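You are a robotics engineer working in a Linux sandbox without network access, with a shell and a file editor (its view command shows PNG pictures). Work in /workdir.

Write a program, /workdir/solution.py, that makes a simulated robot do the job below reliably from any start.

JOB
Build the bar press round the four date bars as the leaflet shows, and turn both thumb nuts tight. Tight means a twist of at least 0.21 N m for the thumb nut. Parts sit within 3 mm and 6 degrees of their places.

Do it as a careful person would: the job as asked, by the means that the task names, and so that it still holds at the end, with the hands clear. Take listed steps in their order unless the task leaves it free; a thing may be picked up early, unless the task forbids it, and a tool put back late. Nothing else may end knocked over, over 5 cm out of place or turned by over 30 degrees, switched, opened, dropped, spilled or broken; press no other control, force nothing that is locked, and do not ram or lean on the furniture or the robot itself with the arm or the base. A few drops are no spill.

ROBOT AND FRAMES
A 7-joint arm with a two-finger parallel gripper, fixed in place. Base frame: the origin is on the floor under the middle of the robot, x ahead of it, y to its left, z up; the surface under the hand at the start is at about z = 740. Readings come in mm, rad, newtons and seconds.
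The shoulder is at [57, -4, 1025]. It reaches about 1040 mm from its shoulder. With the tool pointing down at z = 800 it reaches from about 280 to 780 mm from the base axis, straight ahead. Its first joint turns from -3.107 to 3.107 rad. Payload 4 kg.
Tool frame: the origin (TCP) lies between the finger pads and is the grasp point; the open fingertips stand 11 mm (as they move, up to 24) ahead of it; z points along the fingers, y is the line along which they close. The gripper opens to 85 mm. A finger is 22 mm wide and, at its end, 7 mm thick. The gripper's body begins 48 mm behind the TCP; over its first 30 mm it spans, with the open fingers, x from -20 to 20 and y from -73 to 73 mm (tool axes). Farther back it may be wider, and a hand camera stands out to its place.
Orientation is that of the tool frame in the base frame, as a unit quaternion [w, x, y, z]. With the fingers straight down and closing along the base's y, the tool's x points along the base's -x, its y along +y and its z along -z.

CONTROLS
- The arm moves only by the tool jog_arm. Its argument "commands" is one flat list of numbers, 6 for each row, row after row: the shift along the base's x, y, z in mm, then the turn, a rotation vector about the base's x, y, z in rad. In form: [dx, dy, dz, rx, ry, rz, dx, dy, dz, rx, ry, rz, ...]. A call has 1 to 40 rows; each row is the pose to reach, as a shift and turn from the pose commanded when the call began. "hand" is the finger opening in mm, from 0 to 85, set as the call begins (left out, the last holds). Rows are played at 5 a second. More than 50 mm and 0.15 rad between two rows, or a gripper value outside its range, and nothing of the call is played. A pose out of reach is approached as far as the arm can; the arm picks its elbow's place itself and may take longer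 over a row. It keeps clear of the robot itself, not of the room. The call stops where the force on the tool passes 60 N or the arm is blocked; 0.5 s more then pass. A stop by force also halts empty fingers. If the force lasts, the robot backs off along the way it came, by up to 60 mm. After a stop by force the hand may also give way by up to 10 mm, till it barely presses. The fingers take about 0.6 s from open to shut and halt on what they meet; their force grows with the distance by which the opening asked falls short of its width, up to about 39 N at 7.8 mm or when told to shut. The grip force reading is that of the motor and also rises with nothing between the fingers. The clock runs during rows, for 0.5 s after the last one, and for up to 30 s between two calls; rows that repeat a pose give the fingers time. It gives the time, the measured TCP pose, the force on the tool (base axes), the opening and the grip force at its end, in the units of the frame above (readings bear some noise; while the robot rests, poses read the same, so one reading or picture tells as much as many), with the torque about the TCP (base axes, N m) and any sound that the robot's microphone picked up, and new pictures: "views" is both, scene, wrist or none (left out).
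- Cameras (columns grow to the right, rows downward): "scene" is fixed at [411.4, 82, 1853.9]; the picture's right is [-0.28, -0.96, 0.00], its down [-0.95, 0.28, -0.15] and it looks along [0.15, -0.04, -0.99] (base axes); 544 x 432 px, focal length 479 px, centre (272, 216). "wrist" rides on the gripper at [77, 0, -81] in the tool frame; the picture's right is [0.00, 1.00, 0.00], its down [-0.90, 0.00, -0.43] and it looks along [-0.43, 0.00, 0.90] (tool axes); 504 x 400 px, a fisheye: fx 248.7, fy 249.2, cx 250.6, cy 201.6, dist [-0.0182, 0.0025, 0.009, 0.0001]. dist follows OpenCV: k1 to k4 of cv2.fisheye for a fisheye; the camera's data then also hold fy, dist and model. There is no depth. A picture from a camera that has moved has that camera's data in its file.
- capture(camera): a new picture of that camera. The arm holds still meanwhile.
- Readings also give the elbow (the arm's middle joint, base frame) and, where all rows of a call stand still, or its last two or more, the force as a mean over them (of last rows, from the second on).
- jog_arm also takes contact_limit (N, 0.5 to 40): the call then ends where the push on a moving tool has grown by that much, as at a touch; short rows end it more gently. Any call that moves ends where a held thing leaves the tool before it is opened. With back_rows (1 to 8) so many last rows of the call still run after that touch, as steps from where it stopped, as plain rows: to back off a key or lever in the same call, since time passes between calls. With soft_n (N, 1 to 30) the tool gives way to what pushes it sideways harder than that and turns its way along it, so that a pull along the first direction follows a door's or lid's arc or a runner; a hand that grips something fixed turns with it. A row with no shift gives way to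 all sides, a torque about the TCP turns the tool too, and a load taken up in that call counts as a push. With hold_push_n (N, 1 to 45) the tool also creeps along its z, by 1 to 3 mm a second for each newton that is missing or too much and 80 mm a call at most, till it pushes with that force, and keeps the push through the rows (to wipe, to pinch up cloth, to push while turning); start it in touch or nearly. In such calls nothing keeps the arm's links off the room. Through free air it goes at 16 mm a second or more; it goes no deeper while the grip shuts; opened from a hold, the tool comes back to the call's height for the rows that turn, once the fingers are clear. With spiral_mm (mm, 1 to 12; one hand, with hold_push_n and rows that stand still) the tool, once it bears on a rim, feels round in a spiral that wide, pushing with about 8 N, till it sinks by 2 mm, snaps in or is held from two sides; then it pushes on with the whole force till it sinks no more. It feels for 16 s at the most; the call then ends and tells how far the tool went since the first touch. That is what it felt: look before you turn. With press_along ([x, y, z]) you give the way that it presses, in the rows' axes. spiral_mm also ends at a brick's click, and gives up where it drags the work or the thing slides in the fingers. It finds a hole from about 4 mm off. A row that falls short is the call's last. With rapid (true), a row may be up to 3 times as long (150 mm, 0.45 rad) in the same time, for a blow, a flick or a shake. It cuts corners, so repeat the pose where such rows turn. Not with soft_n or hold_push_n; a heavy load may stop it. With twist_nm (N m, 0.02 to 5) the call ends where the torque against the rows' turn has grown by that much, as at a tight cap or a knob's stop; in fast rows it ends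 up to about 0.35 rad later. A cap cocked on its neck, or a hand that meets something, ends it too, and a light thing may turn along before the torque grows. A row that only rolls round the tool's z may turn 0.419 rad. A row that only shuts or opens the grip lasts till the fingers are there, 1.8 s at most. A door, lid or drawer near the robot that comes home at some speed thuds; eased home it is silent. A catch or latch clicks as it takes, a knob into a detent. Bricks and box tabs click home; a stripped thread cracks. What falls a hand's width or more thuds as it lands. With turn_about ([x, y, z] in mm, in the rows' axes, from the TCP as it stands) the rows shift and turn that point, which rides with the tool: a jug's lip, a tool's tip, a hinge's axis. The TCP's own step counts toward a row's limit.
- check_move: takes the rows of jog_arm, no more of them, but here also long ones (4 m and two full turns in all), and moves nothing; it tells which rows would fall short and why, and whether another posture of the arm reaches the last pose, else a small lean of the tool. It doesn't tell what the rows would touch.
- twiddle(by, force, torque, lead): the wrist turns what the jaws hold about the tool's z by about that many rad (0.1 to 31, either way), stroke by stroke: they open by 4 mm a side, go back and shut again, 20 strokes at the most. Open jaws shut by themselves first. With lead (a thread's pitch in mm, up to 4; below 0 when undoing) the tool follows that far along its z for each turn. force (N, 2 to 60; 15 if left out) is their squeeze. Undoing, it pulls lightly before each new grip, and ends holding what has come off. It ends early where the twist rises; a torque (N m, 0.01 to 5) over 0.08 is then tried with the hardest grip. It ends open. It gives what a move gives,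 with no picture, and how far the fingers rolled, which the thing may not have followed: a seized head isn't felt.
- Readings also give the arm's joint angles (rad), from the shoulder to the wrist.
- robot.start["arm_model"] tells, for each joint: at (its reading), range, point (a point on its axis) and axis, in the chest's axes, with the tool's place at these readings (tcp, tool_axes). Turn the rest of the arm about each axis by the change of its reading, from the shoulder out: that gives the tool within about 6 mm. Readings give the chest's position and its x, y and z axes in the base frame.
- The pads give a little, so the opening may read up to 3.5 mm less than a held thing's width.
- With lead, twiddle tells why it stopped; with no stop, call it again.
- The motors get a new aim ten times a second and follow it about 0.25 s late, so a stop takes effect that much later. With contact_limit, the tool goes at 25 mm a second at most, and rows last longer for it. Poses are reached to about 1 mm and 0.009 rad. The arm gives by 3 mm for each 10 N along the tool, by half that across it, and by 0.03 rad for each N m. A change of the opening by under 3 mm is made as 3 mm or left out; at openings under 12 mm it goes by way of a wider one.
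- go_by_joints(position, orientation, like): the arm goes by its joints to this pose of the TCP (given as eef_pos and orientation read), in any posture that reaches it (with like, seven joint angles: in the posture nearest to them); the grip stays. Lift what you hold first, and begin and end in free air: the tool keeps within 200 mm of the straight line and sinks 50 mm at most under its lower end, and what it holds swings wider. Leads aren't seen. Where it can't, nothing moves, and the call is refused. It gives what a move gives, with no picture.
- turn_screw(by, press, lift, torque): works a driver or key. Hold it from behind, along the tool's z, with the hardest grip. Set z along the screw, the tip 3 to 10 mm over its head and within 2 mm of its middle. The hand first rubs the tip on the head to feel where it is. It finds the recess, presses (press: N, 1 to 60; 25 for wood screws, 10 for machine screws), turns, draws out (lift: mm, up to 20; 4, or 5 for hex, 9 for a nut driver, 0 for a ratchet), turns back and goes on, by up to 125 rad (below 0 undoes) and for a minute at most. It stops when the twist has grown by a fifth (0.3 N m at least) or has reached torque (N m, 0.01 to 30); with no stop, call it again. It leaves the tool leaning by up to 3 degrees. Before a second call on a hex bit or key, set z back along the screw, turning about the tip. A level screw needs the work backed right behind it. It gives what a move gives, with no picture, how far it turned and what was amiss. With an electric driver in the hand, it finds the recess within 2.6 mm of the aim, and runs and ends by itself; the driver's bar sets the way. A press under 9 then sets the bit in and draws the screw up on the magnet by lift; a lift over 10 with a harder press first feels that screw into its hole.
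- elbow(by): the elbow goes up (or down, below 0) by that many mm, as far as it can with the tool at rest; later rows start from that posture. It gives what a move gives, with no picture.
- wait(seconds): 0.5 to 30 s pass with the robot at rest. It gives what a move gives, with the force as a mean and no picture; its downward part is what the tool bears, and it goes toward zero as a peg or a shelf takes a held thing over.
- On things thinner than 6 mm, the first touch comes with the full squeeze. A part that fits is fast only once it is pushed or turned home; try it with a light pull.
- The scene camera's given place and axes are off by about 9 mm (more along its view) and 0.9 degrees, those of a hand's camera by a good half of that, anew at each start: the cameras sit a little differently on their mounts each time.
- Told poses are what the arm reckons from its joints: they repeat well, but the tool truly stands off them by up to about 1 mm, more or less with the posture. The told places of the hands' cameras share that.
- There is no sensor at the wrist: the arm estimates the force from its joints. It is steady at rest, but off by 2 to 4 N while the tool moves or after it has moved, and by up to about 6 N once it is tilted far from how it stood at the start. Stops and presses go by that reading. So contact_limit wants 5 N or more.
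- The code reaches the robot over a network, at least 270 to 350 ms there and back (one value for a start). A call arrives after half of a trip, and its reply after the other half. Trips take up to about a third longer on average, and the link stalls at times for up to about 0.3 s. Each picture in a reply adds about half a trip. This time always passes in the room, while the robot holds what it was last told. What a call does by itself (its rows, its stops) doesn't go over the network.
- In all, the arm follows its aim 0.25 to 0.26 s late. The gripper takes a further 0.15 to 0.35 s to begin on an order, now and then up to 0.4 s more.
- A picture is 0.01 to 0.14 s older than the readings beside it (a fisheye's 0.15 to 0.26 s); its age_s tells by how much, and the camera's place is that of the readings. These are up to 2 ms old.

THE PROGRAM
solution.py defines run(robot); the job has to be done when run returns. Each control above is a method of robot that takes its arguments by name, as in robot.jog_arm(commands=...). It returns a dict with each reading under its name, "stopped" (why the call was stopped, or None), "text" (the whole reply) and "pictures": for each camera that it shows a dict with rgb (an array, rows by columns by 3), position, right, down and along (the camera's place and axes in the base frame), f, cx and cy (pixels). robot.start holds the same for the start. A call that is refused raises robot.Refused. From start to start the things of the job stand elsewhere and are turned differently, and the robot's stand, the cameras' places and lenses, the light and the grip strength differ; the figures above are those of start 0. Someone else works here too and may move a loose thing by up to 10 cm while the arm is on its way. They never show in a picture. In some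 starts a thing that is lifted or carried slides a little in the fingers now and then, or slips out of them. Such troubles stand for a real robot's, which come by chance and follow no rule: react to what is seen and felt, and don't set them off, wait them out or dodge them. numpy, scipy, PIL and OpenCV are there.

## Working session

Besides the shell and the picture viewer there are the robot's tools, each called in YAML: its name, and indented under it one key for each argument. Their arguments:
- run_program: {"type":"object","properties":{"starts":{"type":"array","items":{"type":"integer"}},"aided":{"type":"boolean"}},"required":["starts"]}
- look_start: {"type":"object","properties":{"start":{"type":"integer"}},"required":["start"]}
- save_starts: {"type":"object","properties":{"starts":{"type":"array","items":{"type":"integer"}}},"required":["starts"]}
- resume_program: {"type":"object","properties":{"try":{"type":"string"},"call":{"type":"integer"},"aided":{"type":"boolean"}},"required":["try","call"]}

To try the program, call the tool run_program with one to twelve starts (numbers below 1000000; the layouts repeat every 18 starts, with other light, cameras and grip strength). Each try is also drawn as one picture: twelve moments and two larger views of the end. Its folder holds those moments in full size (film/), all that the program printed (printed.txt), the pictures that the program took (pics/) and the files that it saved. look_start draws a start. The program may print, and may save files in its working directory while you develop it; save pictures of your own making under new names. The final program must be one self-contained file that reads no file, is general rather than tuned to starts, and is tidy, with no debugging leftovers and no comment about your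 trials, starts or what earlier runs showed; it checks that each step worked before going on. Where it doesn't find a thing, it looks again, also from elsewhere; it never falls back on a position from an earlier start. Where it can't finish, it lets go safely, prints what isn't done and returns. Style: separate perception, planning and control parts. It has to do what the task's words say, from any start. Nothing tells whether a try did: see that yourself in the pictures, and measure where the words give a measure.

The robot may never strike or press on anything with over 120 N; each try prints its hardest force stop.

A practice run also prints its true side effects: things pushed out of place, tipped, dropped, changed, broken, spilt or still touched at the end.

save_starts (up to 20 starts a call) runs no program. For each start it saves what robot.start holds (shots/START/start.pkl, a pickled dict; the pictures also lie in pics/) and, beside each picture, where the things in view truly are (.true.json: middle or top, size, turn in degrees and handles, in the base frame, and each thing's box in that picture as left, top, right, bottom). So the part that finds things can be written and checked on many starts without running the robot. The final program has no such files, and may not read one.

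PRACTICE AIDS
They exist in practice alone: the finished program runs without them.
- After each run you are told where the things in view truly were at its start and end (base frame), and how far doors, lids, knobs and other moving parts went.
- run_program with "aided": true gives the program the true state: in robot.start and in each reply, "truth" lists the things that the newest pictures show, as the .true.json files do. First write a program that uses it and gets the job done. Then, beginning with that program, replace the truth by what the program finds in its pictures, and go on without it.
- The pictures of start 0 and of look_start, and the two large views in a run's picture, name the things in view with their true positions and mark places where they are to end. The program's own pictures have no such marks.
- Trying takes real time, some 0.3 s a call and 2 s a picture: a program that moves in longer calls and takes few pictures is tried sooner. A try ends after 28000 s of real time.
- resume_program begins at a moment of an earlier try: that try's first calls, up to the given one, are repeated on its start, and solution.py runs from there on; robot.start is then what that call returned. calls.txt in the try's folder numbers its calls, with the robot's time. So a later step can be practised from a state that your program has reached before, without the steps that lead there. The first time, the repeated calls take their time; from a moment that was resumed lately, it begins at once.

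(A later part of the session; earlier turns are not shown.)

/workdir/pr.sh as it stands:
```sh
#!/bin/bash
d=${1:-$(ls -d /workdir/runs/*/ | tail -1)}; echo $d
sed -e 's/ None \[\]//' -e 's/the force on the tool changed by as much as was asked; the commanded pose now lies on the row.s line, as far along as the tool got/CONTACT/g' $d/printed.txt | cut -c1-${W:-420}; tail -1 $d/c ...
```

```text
go [ 493. -310.  989.] err [ 0.2 -0.3  0.8] [ 2. -2.  2.] None [-0.464, 0.579, 0.288, 1.258, -0.162, 1.326, 0.749] [0.1, 1.2, -1.3] 85.2 0.1
go [ 655.9 -311.5  986.3] err [0.18 0.23 0.26] [ 0.5 -2.5  0. ] None [-0.424, 0.969, 0.26, 0.503, -0.22, 1.642, 0.55] [1.1, 2.4, -0.6] 85.2 0.2
go [663.   0. 989.] err [-0.9  0.5 -0.2] [-0. -2. -4.] None [0.11, 0.759, 0.271, 0.923, -0.187, 1.477, 0.101] [0.9, 0.5, 1.3] 85.2 0.0
go [645.9 331.6 986.4] err [ 0.43 -0.82 -0.39] [-1.8  4.8  4. ] None [0.562, 0.981, 0.234, 0.478, -0.197, 1.658, -0.452] [0.9, 1.9, 0.0] 85.2 0.0
go [493. 330. 989.] err [0.  0.2 0. ] [ 2. -2. -2.] None [0.798, 0.606, 0.278, 1.213, -0.161, 1.342, -0.534] [1.3, -1.0, -0.2] 85.2 0.0
go [469.6  99.8 871.9] err [-0.5   0.05  0.24] [-4.5 -1.5 -1.8] None [0.389, 0.391, 0.195, 2.039, -0.143, 0.548, 0.138] [-0.8, 1.5, 0.0] 85.2 0.1
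go [501.4 141.2 869. ] err [0.71 0.07 0.3 ] [ 1.  -7.1 -2.2] None [0.654, 0.592, 0.527, 1.731, -0.363, 0.909, -0.876] [0.4, 0.2, -0.2] 85.2 0.0
go [558.  181.7 862.5] err [-0.57 -0.39 -0.65] [4.7 0.1 5.5] None [0.841, 1.005, 0.866, 1.154, -0.429, 1.457, -2.115] [1.7, 0.6, 0.6] 85.2 0.1
go [471.3 168.1 814. ] err [6.66 7.17 5.25] [-0.2  8.8 -1.3] None [1.175, 0.74, 0.737, 1.93, -0.087, 0.548, -1.335] [11.7, 9.7, 5.4] 84.0 0.0
go [509.   38.2 814. ] err [-34.04 134.06   4.65] [  -33.8     3.3 -2144.1] stopped in row 2: the force on the tool passed its limit at 60 N (the readings are from after the stop); the commanded pose is now the measured one [1.162, 0.731, 0.723, 1.943, -0.072, 0.541, -1.302] [1.6, 1.0, -0.5] 85.2 0.0
go [585.7  67.6 862.5] err [-0.25  0.08 -0.35] [-0.3 -8.6  3.5] None [-0.272, 0.981, -0.646, 1.121, 0.276, 1.408, 2.243] [2.1, 1.8, -0.3] 85.2 0.1
go [516.9  77.5 869. ] err [ 0.79 -0.04  0.1 ] [ 1.5  1.3 -2.3] None [-0.028, 0.585, -0.288, 1.702, 0.199, 0.887, 1.03] [1.2, 1.4, 0.4] 85.2 0.1

start 31: the program ran to its end; ended at 50 s after 15 calls; force stops 0; side effects: none; picture: runs/011_start31/film.png
truly, at the start (base frame, mm): press base middle [572.0, 36.0, 791.0], turned -18.0 degrees; grooved wall middle [691.0, 320.0, 762.0], turned -90.0 degrees; grooved wall middle [738.0, 320.0, 762.0], turned 90.0 degrees; parting plate middle [608.0, 408.0, 764.0], turned -90.0 degrees; parting plate middle [608.0, 364.0, 764.0], turned -90.0 degrees; parting plate middle [608.0, 320.0, 764.0], turned -90.0 degrees; parting plate middle [608.0, 276.0, 764.0], turned -90.0 degrees; parting plate middle [608.0, 232.0, 764.0], turned -90.0 degrees; date bar middle [514.0, 450.0, 757.0], turned -153.0 degrees; pressing block middle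 [498.0, -183.0, 765.0], turned -90.0 degrees; date bar middle [495.0, 348.0, 758.0], turned -90.0 degrees; pressing block middle [610.0, -383.0, 765.0], turned -77.0 degrees; date bar middle [495.0, 292.0, 758.0], turned -90.0 degrees; pressing block middle [450.0, -252.0, 765.0], turned -53.0 degrees; date bar middle [495.0, 236.0, 758.0], turned -90.0 degrees; pressing block middle [483.0, -400.0, 764.0], turned 138.0 degrees
truly, at the end (base frame, mm): press base middle [572.0, 36.0, 791.0], turned -18.0 degrees; grooved wall middle [691.0, 320.0, 762.0], turned -90.0 degrees; grooved wall middle [738.0, 320.0, 762.0], turned 90.0 degrees; parting plate middle [608.0, 408.0, 764.0], turned -90.0 degrees; parting plate middle [608.0, 364.0, 764.0], turned -90.0 degrees; parting plate middle [608.0, 320.0, 764.0], turned -90.0 degrees; parting plate middle [608.0, 276.0, 764.0], turned -90.0 degrees; parting plate middle [608.0, 232.0, 764.0], turned -90.0 degrees; date bar middle [514.0, 450.0, 757.0], turned -153.0 degrees; pressing block middle [498.0, -183.0, 765.0], turned -90.0 degrees; date bar middle [495.0, 348.0, 758.0], turned -90.0 degrees; pressing block middle [610.0, -383.0, 765.0], turned -77.0 degrees; date bar middle [495.0, 292.0, 758.0], turned -90.0 degrees; pressing block middle [450.0, -252.0, 765.0], turned -53.0 degrees; date bar middle [495.0, 236.0, 758.0], turned -90.0 degrees; pressing block middle [483.0, -400.0, 764.0], turned 138.0 degrees
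go [493.   0. 989.] err [-0.3 -0.9 -0.4] [0. 2. 0.] None [-0.321, 0.387, -0.447, 1.609, 0.176, 1.187, -0.164] [0.7, -2.5, 0.3] 85.3 0.2
go [ 493. -310.  989.] err [ 0.2  0.2 -0.1] [0. 0. 0.] None [-0.808, 0.602, -0.335, 1.243, 0.192, 1.328, 0.48] [0.8, -1.3, -0.4] 85.3 0.1
go [ 655.9 -311.5  986.3] err [-0.32  0.93  0.36] [-1.4  1.4 -2. ] None [-0.541, 0.984, -0.269, 0.489, 0.229, 1.644, 0.412] [-0.4, -1.2, -1.2] 85.3 0.0
go [663.   0. 989.] err [ 0.1 -0.4  0. ] [ 4. -4.  2.] None [-0.126, 0.78, -0.302, 0.906, 0.208, 1.477, -0.11] [-0.8, -1.3, 1.2] 85.3 0.3
go [645.9 331.6 986.4] err [-0.37  0.08 -0.29] [0.3 0.8 0. ] None [0.456, 0.993, -0.274, 0.473, 0.234, 1.653, -0.579] [0.0, -1.0, 0.6] 85.3 0.0
go [493. 330. 989.] err [-0.2 -0.2 -0.2] [-4. -2. -2.] None [0.475, 0.632, -0.337, 1.192, 0.206, 1.353, -0.798] [0.5, -0.4, -0.1] 85.3 0.0
go [516.2  32.1 871.9] err [ 0.05 -0.27 -0.06] [-0.3  4.3  0.1] None [-0.143, 0.478, -0.29, 1.906, 0.241, 0.613, -0.218] [-0.1, -0.5, 1.3] 85.3 0.1
go [554.5  67.6 869. ] err [0.95 0.18 0.6 ] [ 0.7 -2.7  3.7] None [0.133, 0.625, 0.002, 1.581, -0.002, 0.932, -1.192] [-1.6, 1.2, -0.2] 85.3 0.1
go [617.   98.  862.5] err [-0.32  0.79 -0.75] [-1.5 -2.2  0.3] None [0.445, 0.997, 0.405, 0.946, -0.094, 1.499, -2.353] [-1.5, -0.7, -1.6] 85.3 0.0
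go [529.3  99.2 814. ] err [-0.24 -0.59  0.95] [-4.2  2.4 -0.7] None [0.691, 0.696, 0.312, 1.848, 0.426, 0.607, -1.78] [0.4, -0.8, 0.9] 85.3 0.0
go [544.7 -35.2 814. ] err [ 0.3   0.09 -0.55] [3.1 0.3 0.7] None [-0.953, 1.035, -1.073, 1.752, 0.646, 0.749, 0.944] [2.5, -0.4, 2.5] 85.3 0.1
go [625.3 -19.1 862.5] err [ 0.05 -0.4  -0.55] [ 0.9 -4.5  0.8] None [-0.504, 1.234, -1.197, 0.913, 0.763, 1.648, 2.012] [-0.6, -0.4, 0.2] 85.3 0.0
go [559.1   2.2 869. ] err [-0.15  0.17  0.5 ] [ 3.3  2.3 -3.7] None [-0.524, 0.84, -0.946, 1.559, 0.726, 1.129, 0.614] [-0.3, -0.1, 0.4] 85.3 0.0

start 33: the program ran to its end; ended at 51 s after 15 calls; force stops 0; side effects: none; picture: runs/011_start33/film.png
truly, at the start (base frame, mm): press base middle [540.0, -62.0, 791.0], turned 111.0 degrees; grooved wall middle [641.0, 220.0, 762.0], turned -90.0 degrees; grooved wall middle [688.0, 220.0, 762.0], turned 90.0 degrees; parting plate middle [558.0, 308.0, 764.0], turned -90.0 degrees; parting plate middle [558.0, 264.0, 764.0], turned -90.0 degrees; parting plate middle [558.0, 220.0, 764.0], turned -90.0 degrees; parting plate middle [558.0, 176.0, 764.0], turned -90.0 degrees; parting plate middle [558.0, 132.0, 764.0], turned -90.0 degrees; date bar middle [620.0, 367.0, 754.0], turned -68.0 degrees; pressing block middle [418.0, -530.0, 761.0], turned 62.0 degrees; date bar middle [427.0, 276.0, 758.0], turned 169.0 degrees; pressing block middle [409.0, -332.0, 765.0], turned -121.0 degrees; date bar middle [445.0, 192.0, 758.0], turned -90.0 degrees; pressing block middle [417.0, -407.0, 765.0], turned -90.0 degrees; date bar middle [445.0, 136.0, 758.0], turned -90.0 degrees; pressing block middle [449.0, -465.0, 765.0], turned -90.0 degrees
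truly, at the end (base frame, mm): press base middle [540.0, -62.0, 791.0], turned 111.0 degrees; grooved wall middle [641.0, 220.0, 762.0], turned -90.0 degrees; grooved wall middle [688.0, 220.0, 762.0], turned 90.0 degrees; parting plate middle [558.0, 308.0, 764.0], turned -90.0 degrees; parting plate middle [558.0, 264.0, 764.0], turned -90.0 degrees; parting plate middle [558.0, 220.0, 764.0], turned -90.0 degrees; parting plate middle [558.0, 176.0, 764.0], turned -90.0 degrees; parting plate middle [558.0, 132.0, 764.0], turned -90.0 degrees; date bar middle [620.0, 367.0, 754.0], turned -68.0 degrees; pressing block middle [418.0, -530.0, 761.0], turned 62.0 degrees; date bar middle [427.0, 276.0, 758.0], turned 169.0 degrees; pressing block middle [409.0, -332.0, 765.0], turned -121.0 degrees; date bar middle [445.0, 192.0, 758.0], turned -90.0 degrees; pressing block middle [417.0, -407.0, 765.0], turned -90.0 degrees; date bar middle [445.0, 136.0, 758.0], turned -90.0 degrees; pressing block middle [449.0, -465.0, 765.0], turned -90.0 degrees
go [493.   0. 989.] err [-0.1 -0.2  0.3] [ 4. -6. -4.] None [-0.119, 0.349, -0.155, 1.623, 0.054, 1.166, -0.052] [-0.5, 0.2, 0.7] 85.3 0.1
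go [ 493. -310.  989.] err [ 0.3  0.4 -0.3] [ 2.  2. -4.] None [-0.656, 0.578, -0.059, 1.25, 0.033, 1.318, 0.595] [0.0, -1.5, -0.5] 85.3 0.0
go [ 655.9 -311.5  986.3] err [-0.52 -0.07  0.56] [-1.5  1.5  2. ] None [-0.49, 0.974, -0.037, 0.485, 0.031, 1.644, 0.476] [-1.0, -0.1, -0.7] 85.3 0.1
go [663.   0. 989.] err [ 0.3 -0.  -0.2] [-4. -4.  2.] None [-0.017, 0.761, -0.044, 0.913, 0.033, 1.466, -0.016] [-1.2, -0.1, -0.3] 85.3 0.0
go [645.9 331.6 986.4] err [-0.27  0.68 -0.19] [ 2.3  4.8 -1.9] None [0.506, 0.983, -0.03, 0.469, 0.021, 1.653, -0.522] [-0.5, -1.5, 0.5] 85.3 0.1
go [493. 330. 989.] err [-0.5 -0.8  0.5] [ 4. -0.  4.] None [0.618, 0.6, -0.052, 1.208, 0.028, 1.332, -0.665] [-0.5, -0.2, 0.4] 85.3 0.1
go [484.5 -54.8 871.9] err [ 0.12  0.13 -0.66] [-0.8 -2.  -2.2] None [-0.112, 0.403, 0.024, 2.014, -0.019, 0.548, 0.019] [-0.2, -0.1, 0.4] 85.3 0.1
go [529.  -27.5 869. ] err [0.46 0.14 0.5 ] [-1.6  1.2  0.3] None [0.147, 0.581, 0.314, 1.695, -0.216, 0.901, -1.007] [-1.6, -0.9, 0.2] 85.3 0.0
go [596.4 -10.1 862.5] err [ 0.23  0.09 -0.25] [-3.3 -0.7  2.6] None [0.4, 0.974, 0.689, 1.112, -0.295, 1.442, -2.217] [-1.6, 0.5, 0.1] 85.3 0.0
go [510.7   8.4 814. ] err [0.15 0.53 0.35] [ 6.5 -1.4  0.5] None [0.702, 0.7, 0.579, 1.951, 0.133, 0.513, -1.538] [0.2, 0.1, 0.7] 85.3 0.2
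go [ 499.2 -126.4  814. ] err [-0.09 -1.1   0.15] [-2.6 -9.1 -1. ] None [-1.173, 0.937, -0.977, 1.859, 0.51, 0.637, 1.065] [1.2, 0.0, -0.7] 85.3 0.0
go [ 581.3 -126.5  862.5] err [-0.03  0.93 -0.95] [-2.2  3.1 -4.5] None [-0.754, 1.155, -1.105, 1.07, 0.66, 1.548, 2.002] [-0.3, -0.9, 0.4] 85.3 0.0
go [520.6 -92.5 869. ] err [ 0.46 -0.25  1.  ] [-0.2  4.5  2.7] None [-0.705, 0.738, -0.834, 1.662, 0.621, 1.03, 0.675] [-0.1, -0.2, 1.0] 85.3 0.0

start 35: the program ran to its end; ended at 51 s after 15 calls; force stops 0; side effects: none; picture: runs/011_start35/film.png
truly, at the start (base frame, mm): press base middle [585.0, 67.0, 791.0], turned 46.0 degrees; grooved wall middle [691.0, 370.0, 762.0], turned -90.0 degrees; grooved wall middle [738.0, 370.0, 762.0], turned 90.0 degrees; parting plate middle [608.0, 458.0, 764.0], turned -90.0 degrees; parting plate middle [608.0, 414.0, 764.0], turned -90.0 degrees; parting plate middle [608.0, 370.0, 764.0], turned -90.0 degrees; parting plate middle [608.0, 326.0, 764.0], turned -90.0 degrees; parting plate middle [608.0, 282.0, 764.0], turned -90.0 degrees; date bar middle [495.0, 454.0, 758.0], turned -90.0 degrees; pressing block middle [498.0, -133.0, 765.0], turned -90.0 degrees; date bar middle [546.0, 509.0, 755.0], turned 75.0 degrees; pressing block middle [498.0, -191.0, 765.0], turned -90.0 degrees; date bar middle [489.0, 371.0, 758.0], turned -24.0 degrees; pressing block middle [498.0, -249.0, 765.0], turned -90.0 degrees; date bar middle [495.0, 286.0, 758.0], turned -90.0 degrees; pressing block middle [497.0, -342.0, 765.0], turned 159.0 degrees
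truly, at the end (base frame, mm): press base middle [585.0, 66.0, 791.0], turned 47.0 degrees; grooved wall middle [691.0, 370.0, 762.0], turned -90.0 degrees; grooved wall middle [738.0, 370.0, 762.0], turned 90.0 degrees; parting plate middle [608.0, 458.0, 764.0], turned -90.0 degrees; parting plate middle [608.0, 414.0, 764.0], turned -90.0 degrees; parting plate middle [608.0, 370.0, 764.0], turned -90.0 degrees; parting plate middle [608.0, 326.0, 764.0], turned -90.0 degrees; parting plate middle [608.0, 282.0, 764.0], turned -90.0 degrees; date bar middle [495.0, 454.0, 758.0], turned -90.0 degrees; pressing block middle [498.0, -133.0, 765.0], turned -90.0 degrees; date bar middle [546.0, 509.0, 755.0], turned 75.0 degrees; pressing block middle [498.0, -191.0, 765.0], turned -90.0 degrees; date bar middle [489.0, 371.0, 758.0], turned -24.0 degrees; pressing block middle [498.0, -249.0, 765.0], turned -90.0 degrees; date bar middle [495.0, 286.0, 758.0], turned -90.0 degrees; press bridge middle [683.0, -220.0, 755.0], turned -90.0 degrees
go [493.   0. 989.] err [ 0.1 -0.3  0.6] [ 0.  2. -4.] None [-0.068, 0.353, -0.087, 1.616, 0.033, 1.178, -0.03] [-1.5, 0.5, 2.1] 85.1 0.0
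go [ 493. -310.  989.] err [-0.7 -0.4  0.1] [8. 2. 4.] None [-0.613, 0.578, 0.028, 1.246, -0.021, 1.325, 0.646] [0.0, 0.0, 1.2] 85.1 0.1
go [ 655.9 -311.5  986.3] err [ 0.68  0.83 -0.24] [-1.5  1.5  4. ] None [-0.471, 0.972, 0.042, 0.489, -0.031, 1.641, 0.494] [-1.2, 0.9, 0.0] 85.1 0.0
go [663.   0. 989.] err [0.  0.3 0.2] [-4. -6. -4.] None [0.012, 0.754, 0.03, 0.922, -0.017, 1.459, 0.009] [1.2, 0.1, 2.6] 85.1 0.2
go [645.9 331.6 986.4] err [-0.47 -0.62 -0.39] [2.2 2.8 4.1] None [0.517, 0.974, 0.028, 0.489, -0.028, 1.642, -0.499] [1.2, 0.2, 1.7] 85.1 0.1
go [493. 330. 989.] err [ 0.1 -0.2  0.5] [ 2. -2. -6.] None [0.654, 0.6, 0.014, 1.204, -0.009, 1.335, -0.648] [-0.2, 0.8, 2.1] 85.1 0.1
go [529.5  59.9 871.9] err [ 0.64  0.39 -0.16] [-3.  -2.3  1.4] None [0.124, 0.483, -0.003, 1.868, 0.01, 0.614, -0.005] [-0.7, 0.1, 2.4] 85.1 0.1
go [565.7  97.6 869. ] err [-0.29  0.12 -0.6 ] [6.4 3.3 1.5] None [0.368, 0.667, 0.304, 1.531, -0.23, 0.981, -1.004] [-2.4, 0.0, 3.0] 85.1 0.0
go [626.4 131.5 862.5] err [-0.23 -0.17 -0.05] [-3.8  3.9  0.2] None [0.562, 1.079, 0.663, 0.843, -0.307, 1.585, -2.243] [-2.1, -0.5, 2.4] 85.1 0.0
go [538.8 127.7 814. ] err [-0.43 -0.17  0.15] [ 3.3 -1.2  4.6] None [0.881, 0.752, 0.55, 1.812, 0.113, 0.574, -1.485] [1.3, 0.3, 1.8] 85.1 0.1
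go [561.8  -5.6 814. ] err [0.51 8.12 2.95] [ -1.    4.2 -17. ] None [-0.784, 0.941, -0.895, 1.712, 0.405, 0.688, 1.107] [-1.5, 12.4, 6.4] 85.6 0.5
go [641.3  15.  862.5] err [-0.79 -7.4  -2.35] [ 7.  1. 16.] None [-0.387, 1.211, -1.026, 0.805, 0.634, 1.651, 2.136] [0.3, -0.5, 0.8] 85.1 0.1
go [574.   32.6 869. ] err [ 1.11 -0.55 -0.3 ] [ 0.4  2.8 -4.4] None [-0.356, 0.792, -0.744, 1.497, 0.576, 1.082, 0.744] [1.3, 0.9, 1.2] 85.1 0.0
```

```bash
cd /workdir; ls runs; W=200 ./pr.sh runs/011_start18
```

```text
002_start5
003_start0
004_start4
004_start5
004_start6
005_start3
006_start3
007_start3
008_start3
009_start3
010_start3
011_start18
011_start19
011_start20
011_start22
011_start25
011_start26
011_start27
011_start28
011_start30
011_start31
011_start33
011_start35
runs/011_start18
go [493.   0. 989.] err [-0.5 -0.6  0. ] [-4. -2.  2.] None [0.126, 0.344, 0.176, 1.63, -0.059, 1.171, 0.065] [0.0, -0.2, 0.6] 85.1 0.1
go [ 493. -310.  989.] err [ 0.1 -0.1  0.4] [-4.  6.  2.] None [-0.461, 0.579, 0.288, 1.257, -0.155, 1.33, 0.742] [0.3, -0.7, 0.3] 85.1 0.1
go [ 655.9 -311.5  986.3] err [-0.12  0.63  0.46] [ 0.6  1.4 -2. ] None [-0.424, 0.97, 0.258, 0.499, -0.216, 1.648, 0.545] [-0.9, 0.6, -0.8] 85.1 0.0
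go [663.   0. 989.] err [ 0.  -0.1 -0.4] [-0. -6.  0.] None [0.108, 0.757, 0.267, 0.927, -0.183, 1.47, 0.105] [0.4, 0.2, -2.1] 85.1 0.0
go [645.9 331.6 986.4] err [ 0.13 -0.12 -0.29] [2.3 6.8 2.1] None [0.56, 0.983, 0.229, 0.475, -0.199, 1.66, -0.454] [0.9, -1.4, -2.5] 85.1 0.1
go [493. 330. 989.] err [ 0.2 -0.6  0.7] [-0. -6.  0.] None [0.794, 0.602, 0.267, 1.216, -0.15, 1.339, -0.538] [3.1, -1.4, -0.3] 85.1 0.0
go [615.2  40.  871.9] err [ 0.14  0.12 -0.46] [3.6 2.4 0.7] None [0.213, 0.641, 0.232, 1.576, -0.213, 0.775, 0.176] [0.0, -0.2, -1.5] 85.1 0.0
go [653.4  75.6 869. ] err [-0.5   0.81  0.3 ] [ 0.   0.  -0.8] None [0.372, 0.867, 0.518, 1.175, -0.417, 1.203, -0.923] [1.6, 0.5, -0.4] 85.1 0.1
go [732.  111.6 870.3] err [ 0.3  -0.49 -0.91] [ 0.6  3.4 -2.9] None [0.426, 1.204, 0.801, 0.492, -0.492, 1.607, -2.25] [-0.1, -0.7, -0.3] 85.1 0.1
go [628.2 107.1 814. ] err [-0.03  0.18  0.55] [5.2 0.2 1.9] None [0.796, 0.913, 0.698, 1.515, -0.175, 0.735, -1.203] [-0.4, 1.7, -0.6] 85.1 0.0
go [643.8 -27.2 814. ] err [0.18 0.23 0.25] [ 0.5 -4.3  2.3] None [-0.597, 0.96, -0.613, 1.405, 0.079, 0.81, 1.386] [0.2, 1.8, -0.1] 85.1 0.0
go [741.1 -14.2 870.3] err [-0.25 -0.34 -0.51] [ 3.5  0.9 -0.6] None [-0.253, 1.223, -0.689, 0.463, 0.396, 1.587, 2.281] [-1.1, -1.3, -2.8] 85.1 0.0
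go [658.1  10.2 869. ] err [-0.01 -0.11  0.5 ] [-4.4 -0.6 -1. ] None [-0.164, 0.871, -0.387, 1.15, 0.323, 1.178, 0.986] [4.0, -0.6, -0.5] 85.1 0.0
15 49.3 s jog_arm
```

```bash
cd /workdir; ls; ls dev src runs; cat dev/dv.py
```

```text
dev
mont.py
pics
pr.sh
runs
shots
solution.py
src
start0
tmp
dev:
c1.py
c2.py
c3.py
c4.py
c5.py
c6.py
c7.py
c8.py
cal3.pkl
cal4.pkl
cal5.pkl
cal6.pkl
dims.py
dv.py
e1.py
e2.py
e3.py
e4.py
e5.py
e6.py
explib.py

runs:
002_start5
003_start0
004_start4
004_start5
004_start6
005_start3
006_start3
007_start3
008_start3
009_start3
010_start3
011_start18
011_start19
011_start20
011_start22
011_start25
011_start26
011_start27
011_start28
011_start30
011_start31
011_start33
011_start35

src:
"""offline helpers"""
import numpy as np, cv2, pickle, json
from scipy.spatial.transform import Rotation as Rot
from scipy.optimize import least_squares
def T_(R=np.eye(3),p=(0,0,0)):
    T=np.eye(4); T[:3,:3]=R; T[:3,3]=p; return T
def inv(T): return T_(T[:3,:3].T,-T[:3,:3].T@T[:3,3])
def ap(T,P): return np.asarray(P,float)@T[:3,:3].T+T[:3,3]
def rv(v): return cv2.Rodrigues(np.asarray(v,float))[0]
def se3(x): return T_(rv(x[3:6]),x[:3])
def flat(x,y,z,yaw): return T_(rv([0,0,yaw]),(x,y,z))
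def qR(q): return Rot.from_quat([q[1],q[2],q[3],q[0]]).as_matrix()
def camT(p):
    R=np.column_stack([p['right'],p['down'],p['along']]); u,_,vt=np.linalg.svd(R); return T_(u@vt,p['position'])
class V:
    def __init__(s,r):
        p=r['pictures']['wrist']; s.p=p; s.rgb=p['rgb']; s.r=r
        s.cam=camT(p); s.tool=T_(qR(r['orientation']),r['eef_pos']); s.gap=r['finger_gap']
        s.lab=cv2.GaussianBlur(cv2.cvtColor(s.rgb.astype(np.float32)/255,cv2.COLOR_RGB2Lab),(0,0),0.6)
    def proj(s,Pc):
        p=s.p; r=np.hypot(Pc[...,0],Pc[...,1])+1e-12; th=np.arctan2(r,Pc[...,2]); k=p['dist']; t2=th*th
        d=th*(1+t2*(k[0]+t2*(k[1]+t2*(k[2]+t2*k[3]))))/r
        return np.stack([p['f']*d*Pc[...,0]+p['cx'],p['fy']*d*Pc[...,1]+p['cy']],-1)
    def ray(s,uv):
        p=s.p; uv=np.asarray(uv,float); x=(uv[...,0]-p['cx'])/p['f']; y=(uv[...,1]-p['cy'])/p['fy']; d=np.hypot(x,y)+1e-12; th=d.copy(); k=p['dist']
        for _ in range(8):
            t2=th*th; th=d/(1+t2*(k[0]+t2*(k[1]+t2*(k[2]+t2*k[3]))))
        return np.stack([np.sin(th)*x/d,np.sin(th)*y/d,np.cos(th)],-1)
def load(path):
    L=pickle.load(open(path,'rb')); vs=[V(r) for r in L if 'wrist' in r.get('pictures',{})]
    Ms=[inv(v.tool)@v.cam for v in vs]
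    M=T_(Rot.from_matrix([m[:3,:3] for m in Ms]).mean().as_matrix(),np.mean([m[:3,3] for m in Ms],0))
    for v in vs: v.tool0=v.tool; v.tool=v.cam@inv(M)
    return vs,M,L
def seg(a,b,step):
    a=np.array(a,float); b=np.array(b,float); L=np.linalg.norm(b-a); n=max(1,int(round(L/step)))
    t=(np.arange(n)+.5)/n; return a+t[:,None]*(b-a), np.tile((b-a)/L,(n,1))
def match(v,Pc,Tc,rad,w=(1,1,1),minstr=1.0):
    uv=v.proj(Pc); t=v.proj(Pc+Tc*.2)-uv; t/=np.linalg.norm(t,axis=1,keepdims=True)+1e-12; n=np.stack([-t[:,1],t[:,0]],1)
    s=np.arange(-rad-1,rad+1.01,.5); prof=0
    for o in (-1.5,0,1.5):
        q=(uv[:,None]+s[None,:,None]*n[:,None]+o*t[:,None]).astype(np.float32)
        prof=prof+cv2.remap(v.lab,q[...,0],q[...,1],cv2.INTER_LINEAR,borderMode=cv2.BORDER_REPLICATE)/3
    g=np.linalg.norm((prof[:,2:]-prof[:,:-2])*np.array(w),axis=2); s=s[1:-1]
    pk=(g[:,1:-1]>=g[:,:-2])&(g[:,1:-1]>g[:,2:])
    sc=np.where(pk,g[:,1:-1]*np.exp(-.5*(s[1:-1]/(rad*.8))**2),0); i=sc.argmax(1)+1; a=np.arange(len(i))
    l,c,r=g[a,i-1],g[a,i],g[a,i+1]; off=s[i]+.25*(l-r)/np.minimum(l-2*c+r,-1e-6)
    ok=(sc.max(1)>minstr)&(uv[:,0]>4)&(uv[:,0]<499)&(uv[:,1]>4)&(uv[:,1]<395)&(np.hypot(uv[:,0]-250.6,uv[:,1]-201.6)<255)
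    return uv+off[:,None]*n,n,ok,c
def show(v,pts=(),scale=3,crop=None,cols=((255,0,255),(0,255,0),(0,255,255),(255,255,0))):
    x0,y0,x1,y1=crop or (0,0,v.rgb.shape[1],v.rgb.shape[0])
    im=cv2.resize(v.rgb[y0:y1,x0:x1],None,fx=scale,fy=scale,interpolation=cv2.INTER_CUBIC)
    for P,c in zip(pts,cols):
        for u in P:
            if np.all(np.abs(u)<1e4): cv2.circle(im,(int(((u[0]-x0+.5)*scale-.5)*16),int(((u[1]-y0+.5)*scale-.5)*16)),14,c,-1,cv2.LINE_AA,4)
    return im
def save(ims,path,cols=2):
    if not isinstance(ims,list): ims=[ims]; cols=1
    h=max(i.shape[0] for i in ims); w=max(i.shape[1] for i in ims); rows=(len(ims)+cols-1)//cols
    W=np.zeros((rows*h,cols*w,3),np.uint8)
    for k,i in enumerate(ims): W[(k//cols)*h:(k//cols)*h+i.shape[0],(k%cols)*w:(k%cols)*w+i.shape[1]]=i
    cv2.imwrite(path,W[...,::-1])
def calib(vs,M,b,verbose=True,freesize=True):
    x=np.r_[np.zeros(6),b['centre'][0],b['centre'][1],750,np.radians(b['yaw']),1,1]
    c=[(125,62.5,0),(-125,62.5,0),(-125,-62.5,0),(125,-62.5,0)]
    S=[seg(c[i],c[(i+1)%4],4) for i in range(4)]; P=np.vstack([s[0] for s in S]); D=np.vstack([s[1] for s in S])
    def tc(x,v): return inv(v.tool@M@se3(x[:6]))@flat(*x[6:10])
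    for rad in (14,10,6,3,2,2):
        ms=[]
        for v in vs:
            T=tc(x,v); m,n,ok,st=match(v,ap(T,P*[x[10],x[11],1]),D@T[:3,:3].T,rad,w=(.1,1,1) if rad>2 else (.3,1,1))
            ok&=v.proj(ap(T,P))[:,1]<225
            ms.append((m[ok],n[ok],P[ok]))
        def res(x,each=False):
            r=[((v.proj(ap(tc(x,v),Q*[x[10],x[11],1]))-m)*n).sum(1) for v,(m,n,Q) in zip(vs,ms)]
            if each: return r
            return np.concatenate(r+[x[:3]/10,x[3:6]/.02,(x[10:]-1)/(.01 if freesize and rad<3 else 1e-5)])
        x=least_squares(res,x,loss='cauchy',f_scale=max(.4,rad/4),x_scale=[1,1,1,.005,.005,.005,1,1,1,.005,.005,.005]).x
    if verbose:
        print('mount d',np.round(x[:3],2),np.round(np.degrees(x[3:6]),2),'abs',np.round((M@se3(x[:6]))[:3,3],2),'base',np.round(x[6:9],2),np.round(np.degrees(x[9]),2),b['centre'],b['yaw'],'size',x[10]*250,x[11]*125)
        print(' resid',[ (len(r),round(float(np.median(np.abs(r))),2)) for r in res(x,True) if len(r)])
    return M@se3(x[:6]),flat(*x[6:10])
def ortho(v,M,F,xr,yr,res=.2,grid=10):
    """picture of the plane z=0 of frame F"""
    xs=np.arange(xr[0],xr[1],res); ys=np.arange(yr[1],yr[0],-res); X,Y=np.meshgrid(xs,ys)
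    uv=v.proj(ap(inv(v.tool@M)@F,np.stack([X,Y,0*X],-1))).astype(np.float32)
    im=cv2.remap(v.rgb,uv[...,0],uv[...,1],cv2.INTER_CUBIC)
    if grid:
        for x in range(int(np.ceil(xr[0]/grid))*grid,int(xr[1]),grid):
            for y in range(int(np.ceil(yr[0]/grid))*grid,int(yr[1]),grid):
                cv2.circle(im,(int(round((x-xr[0])/res)),int(round((yr[1]-y)/res))),2 if x and y else 3,(0,0,255) if x%50 and y%50 else (255,0,255),-1)
    return im
```

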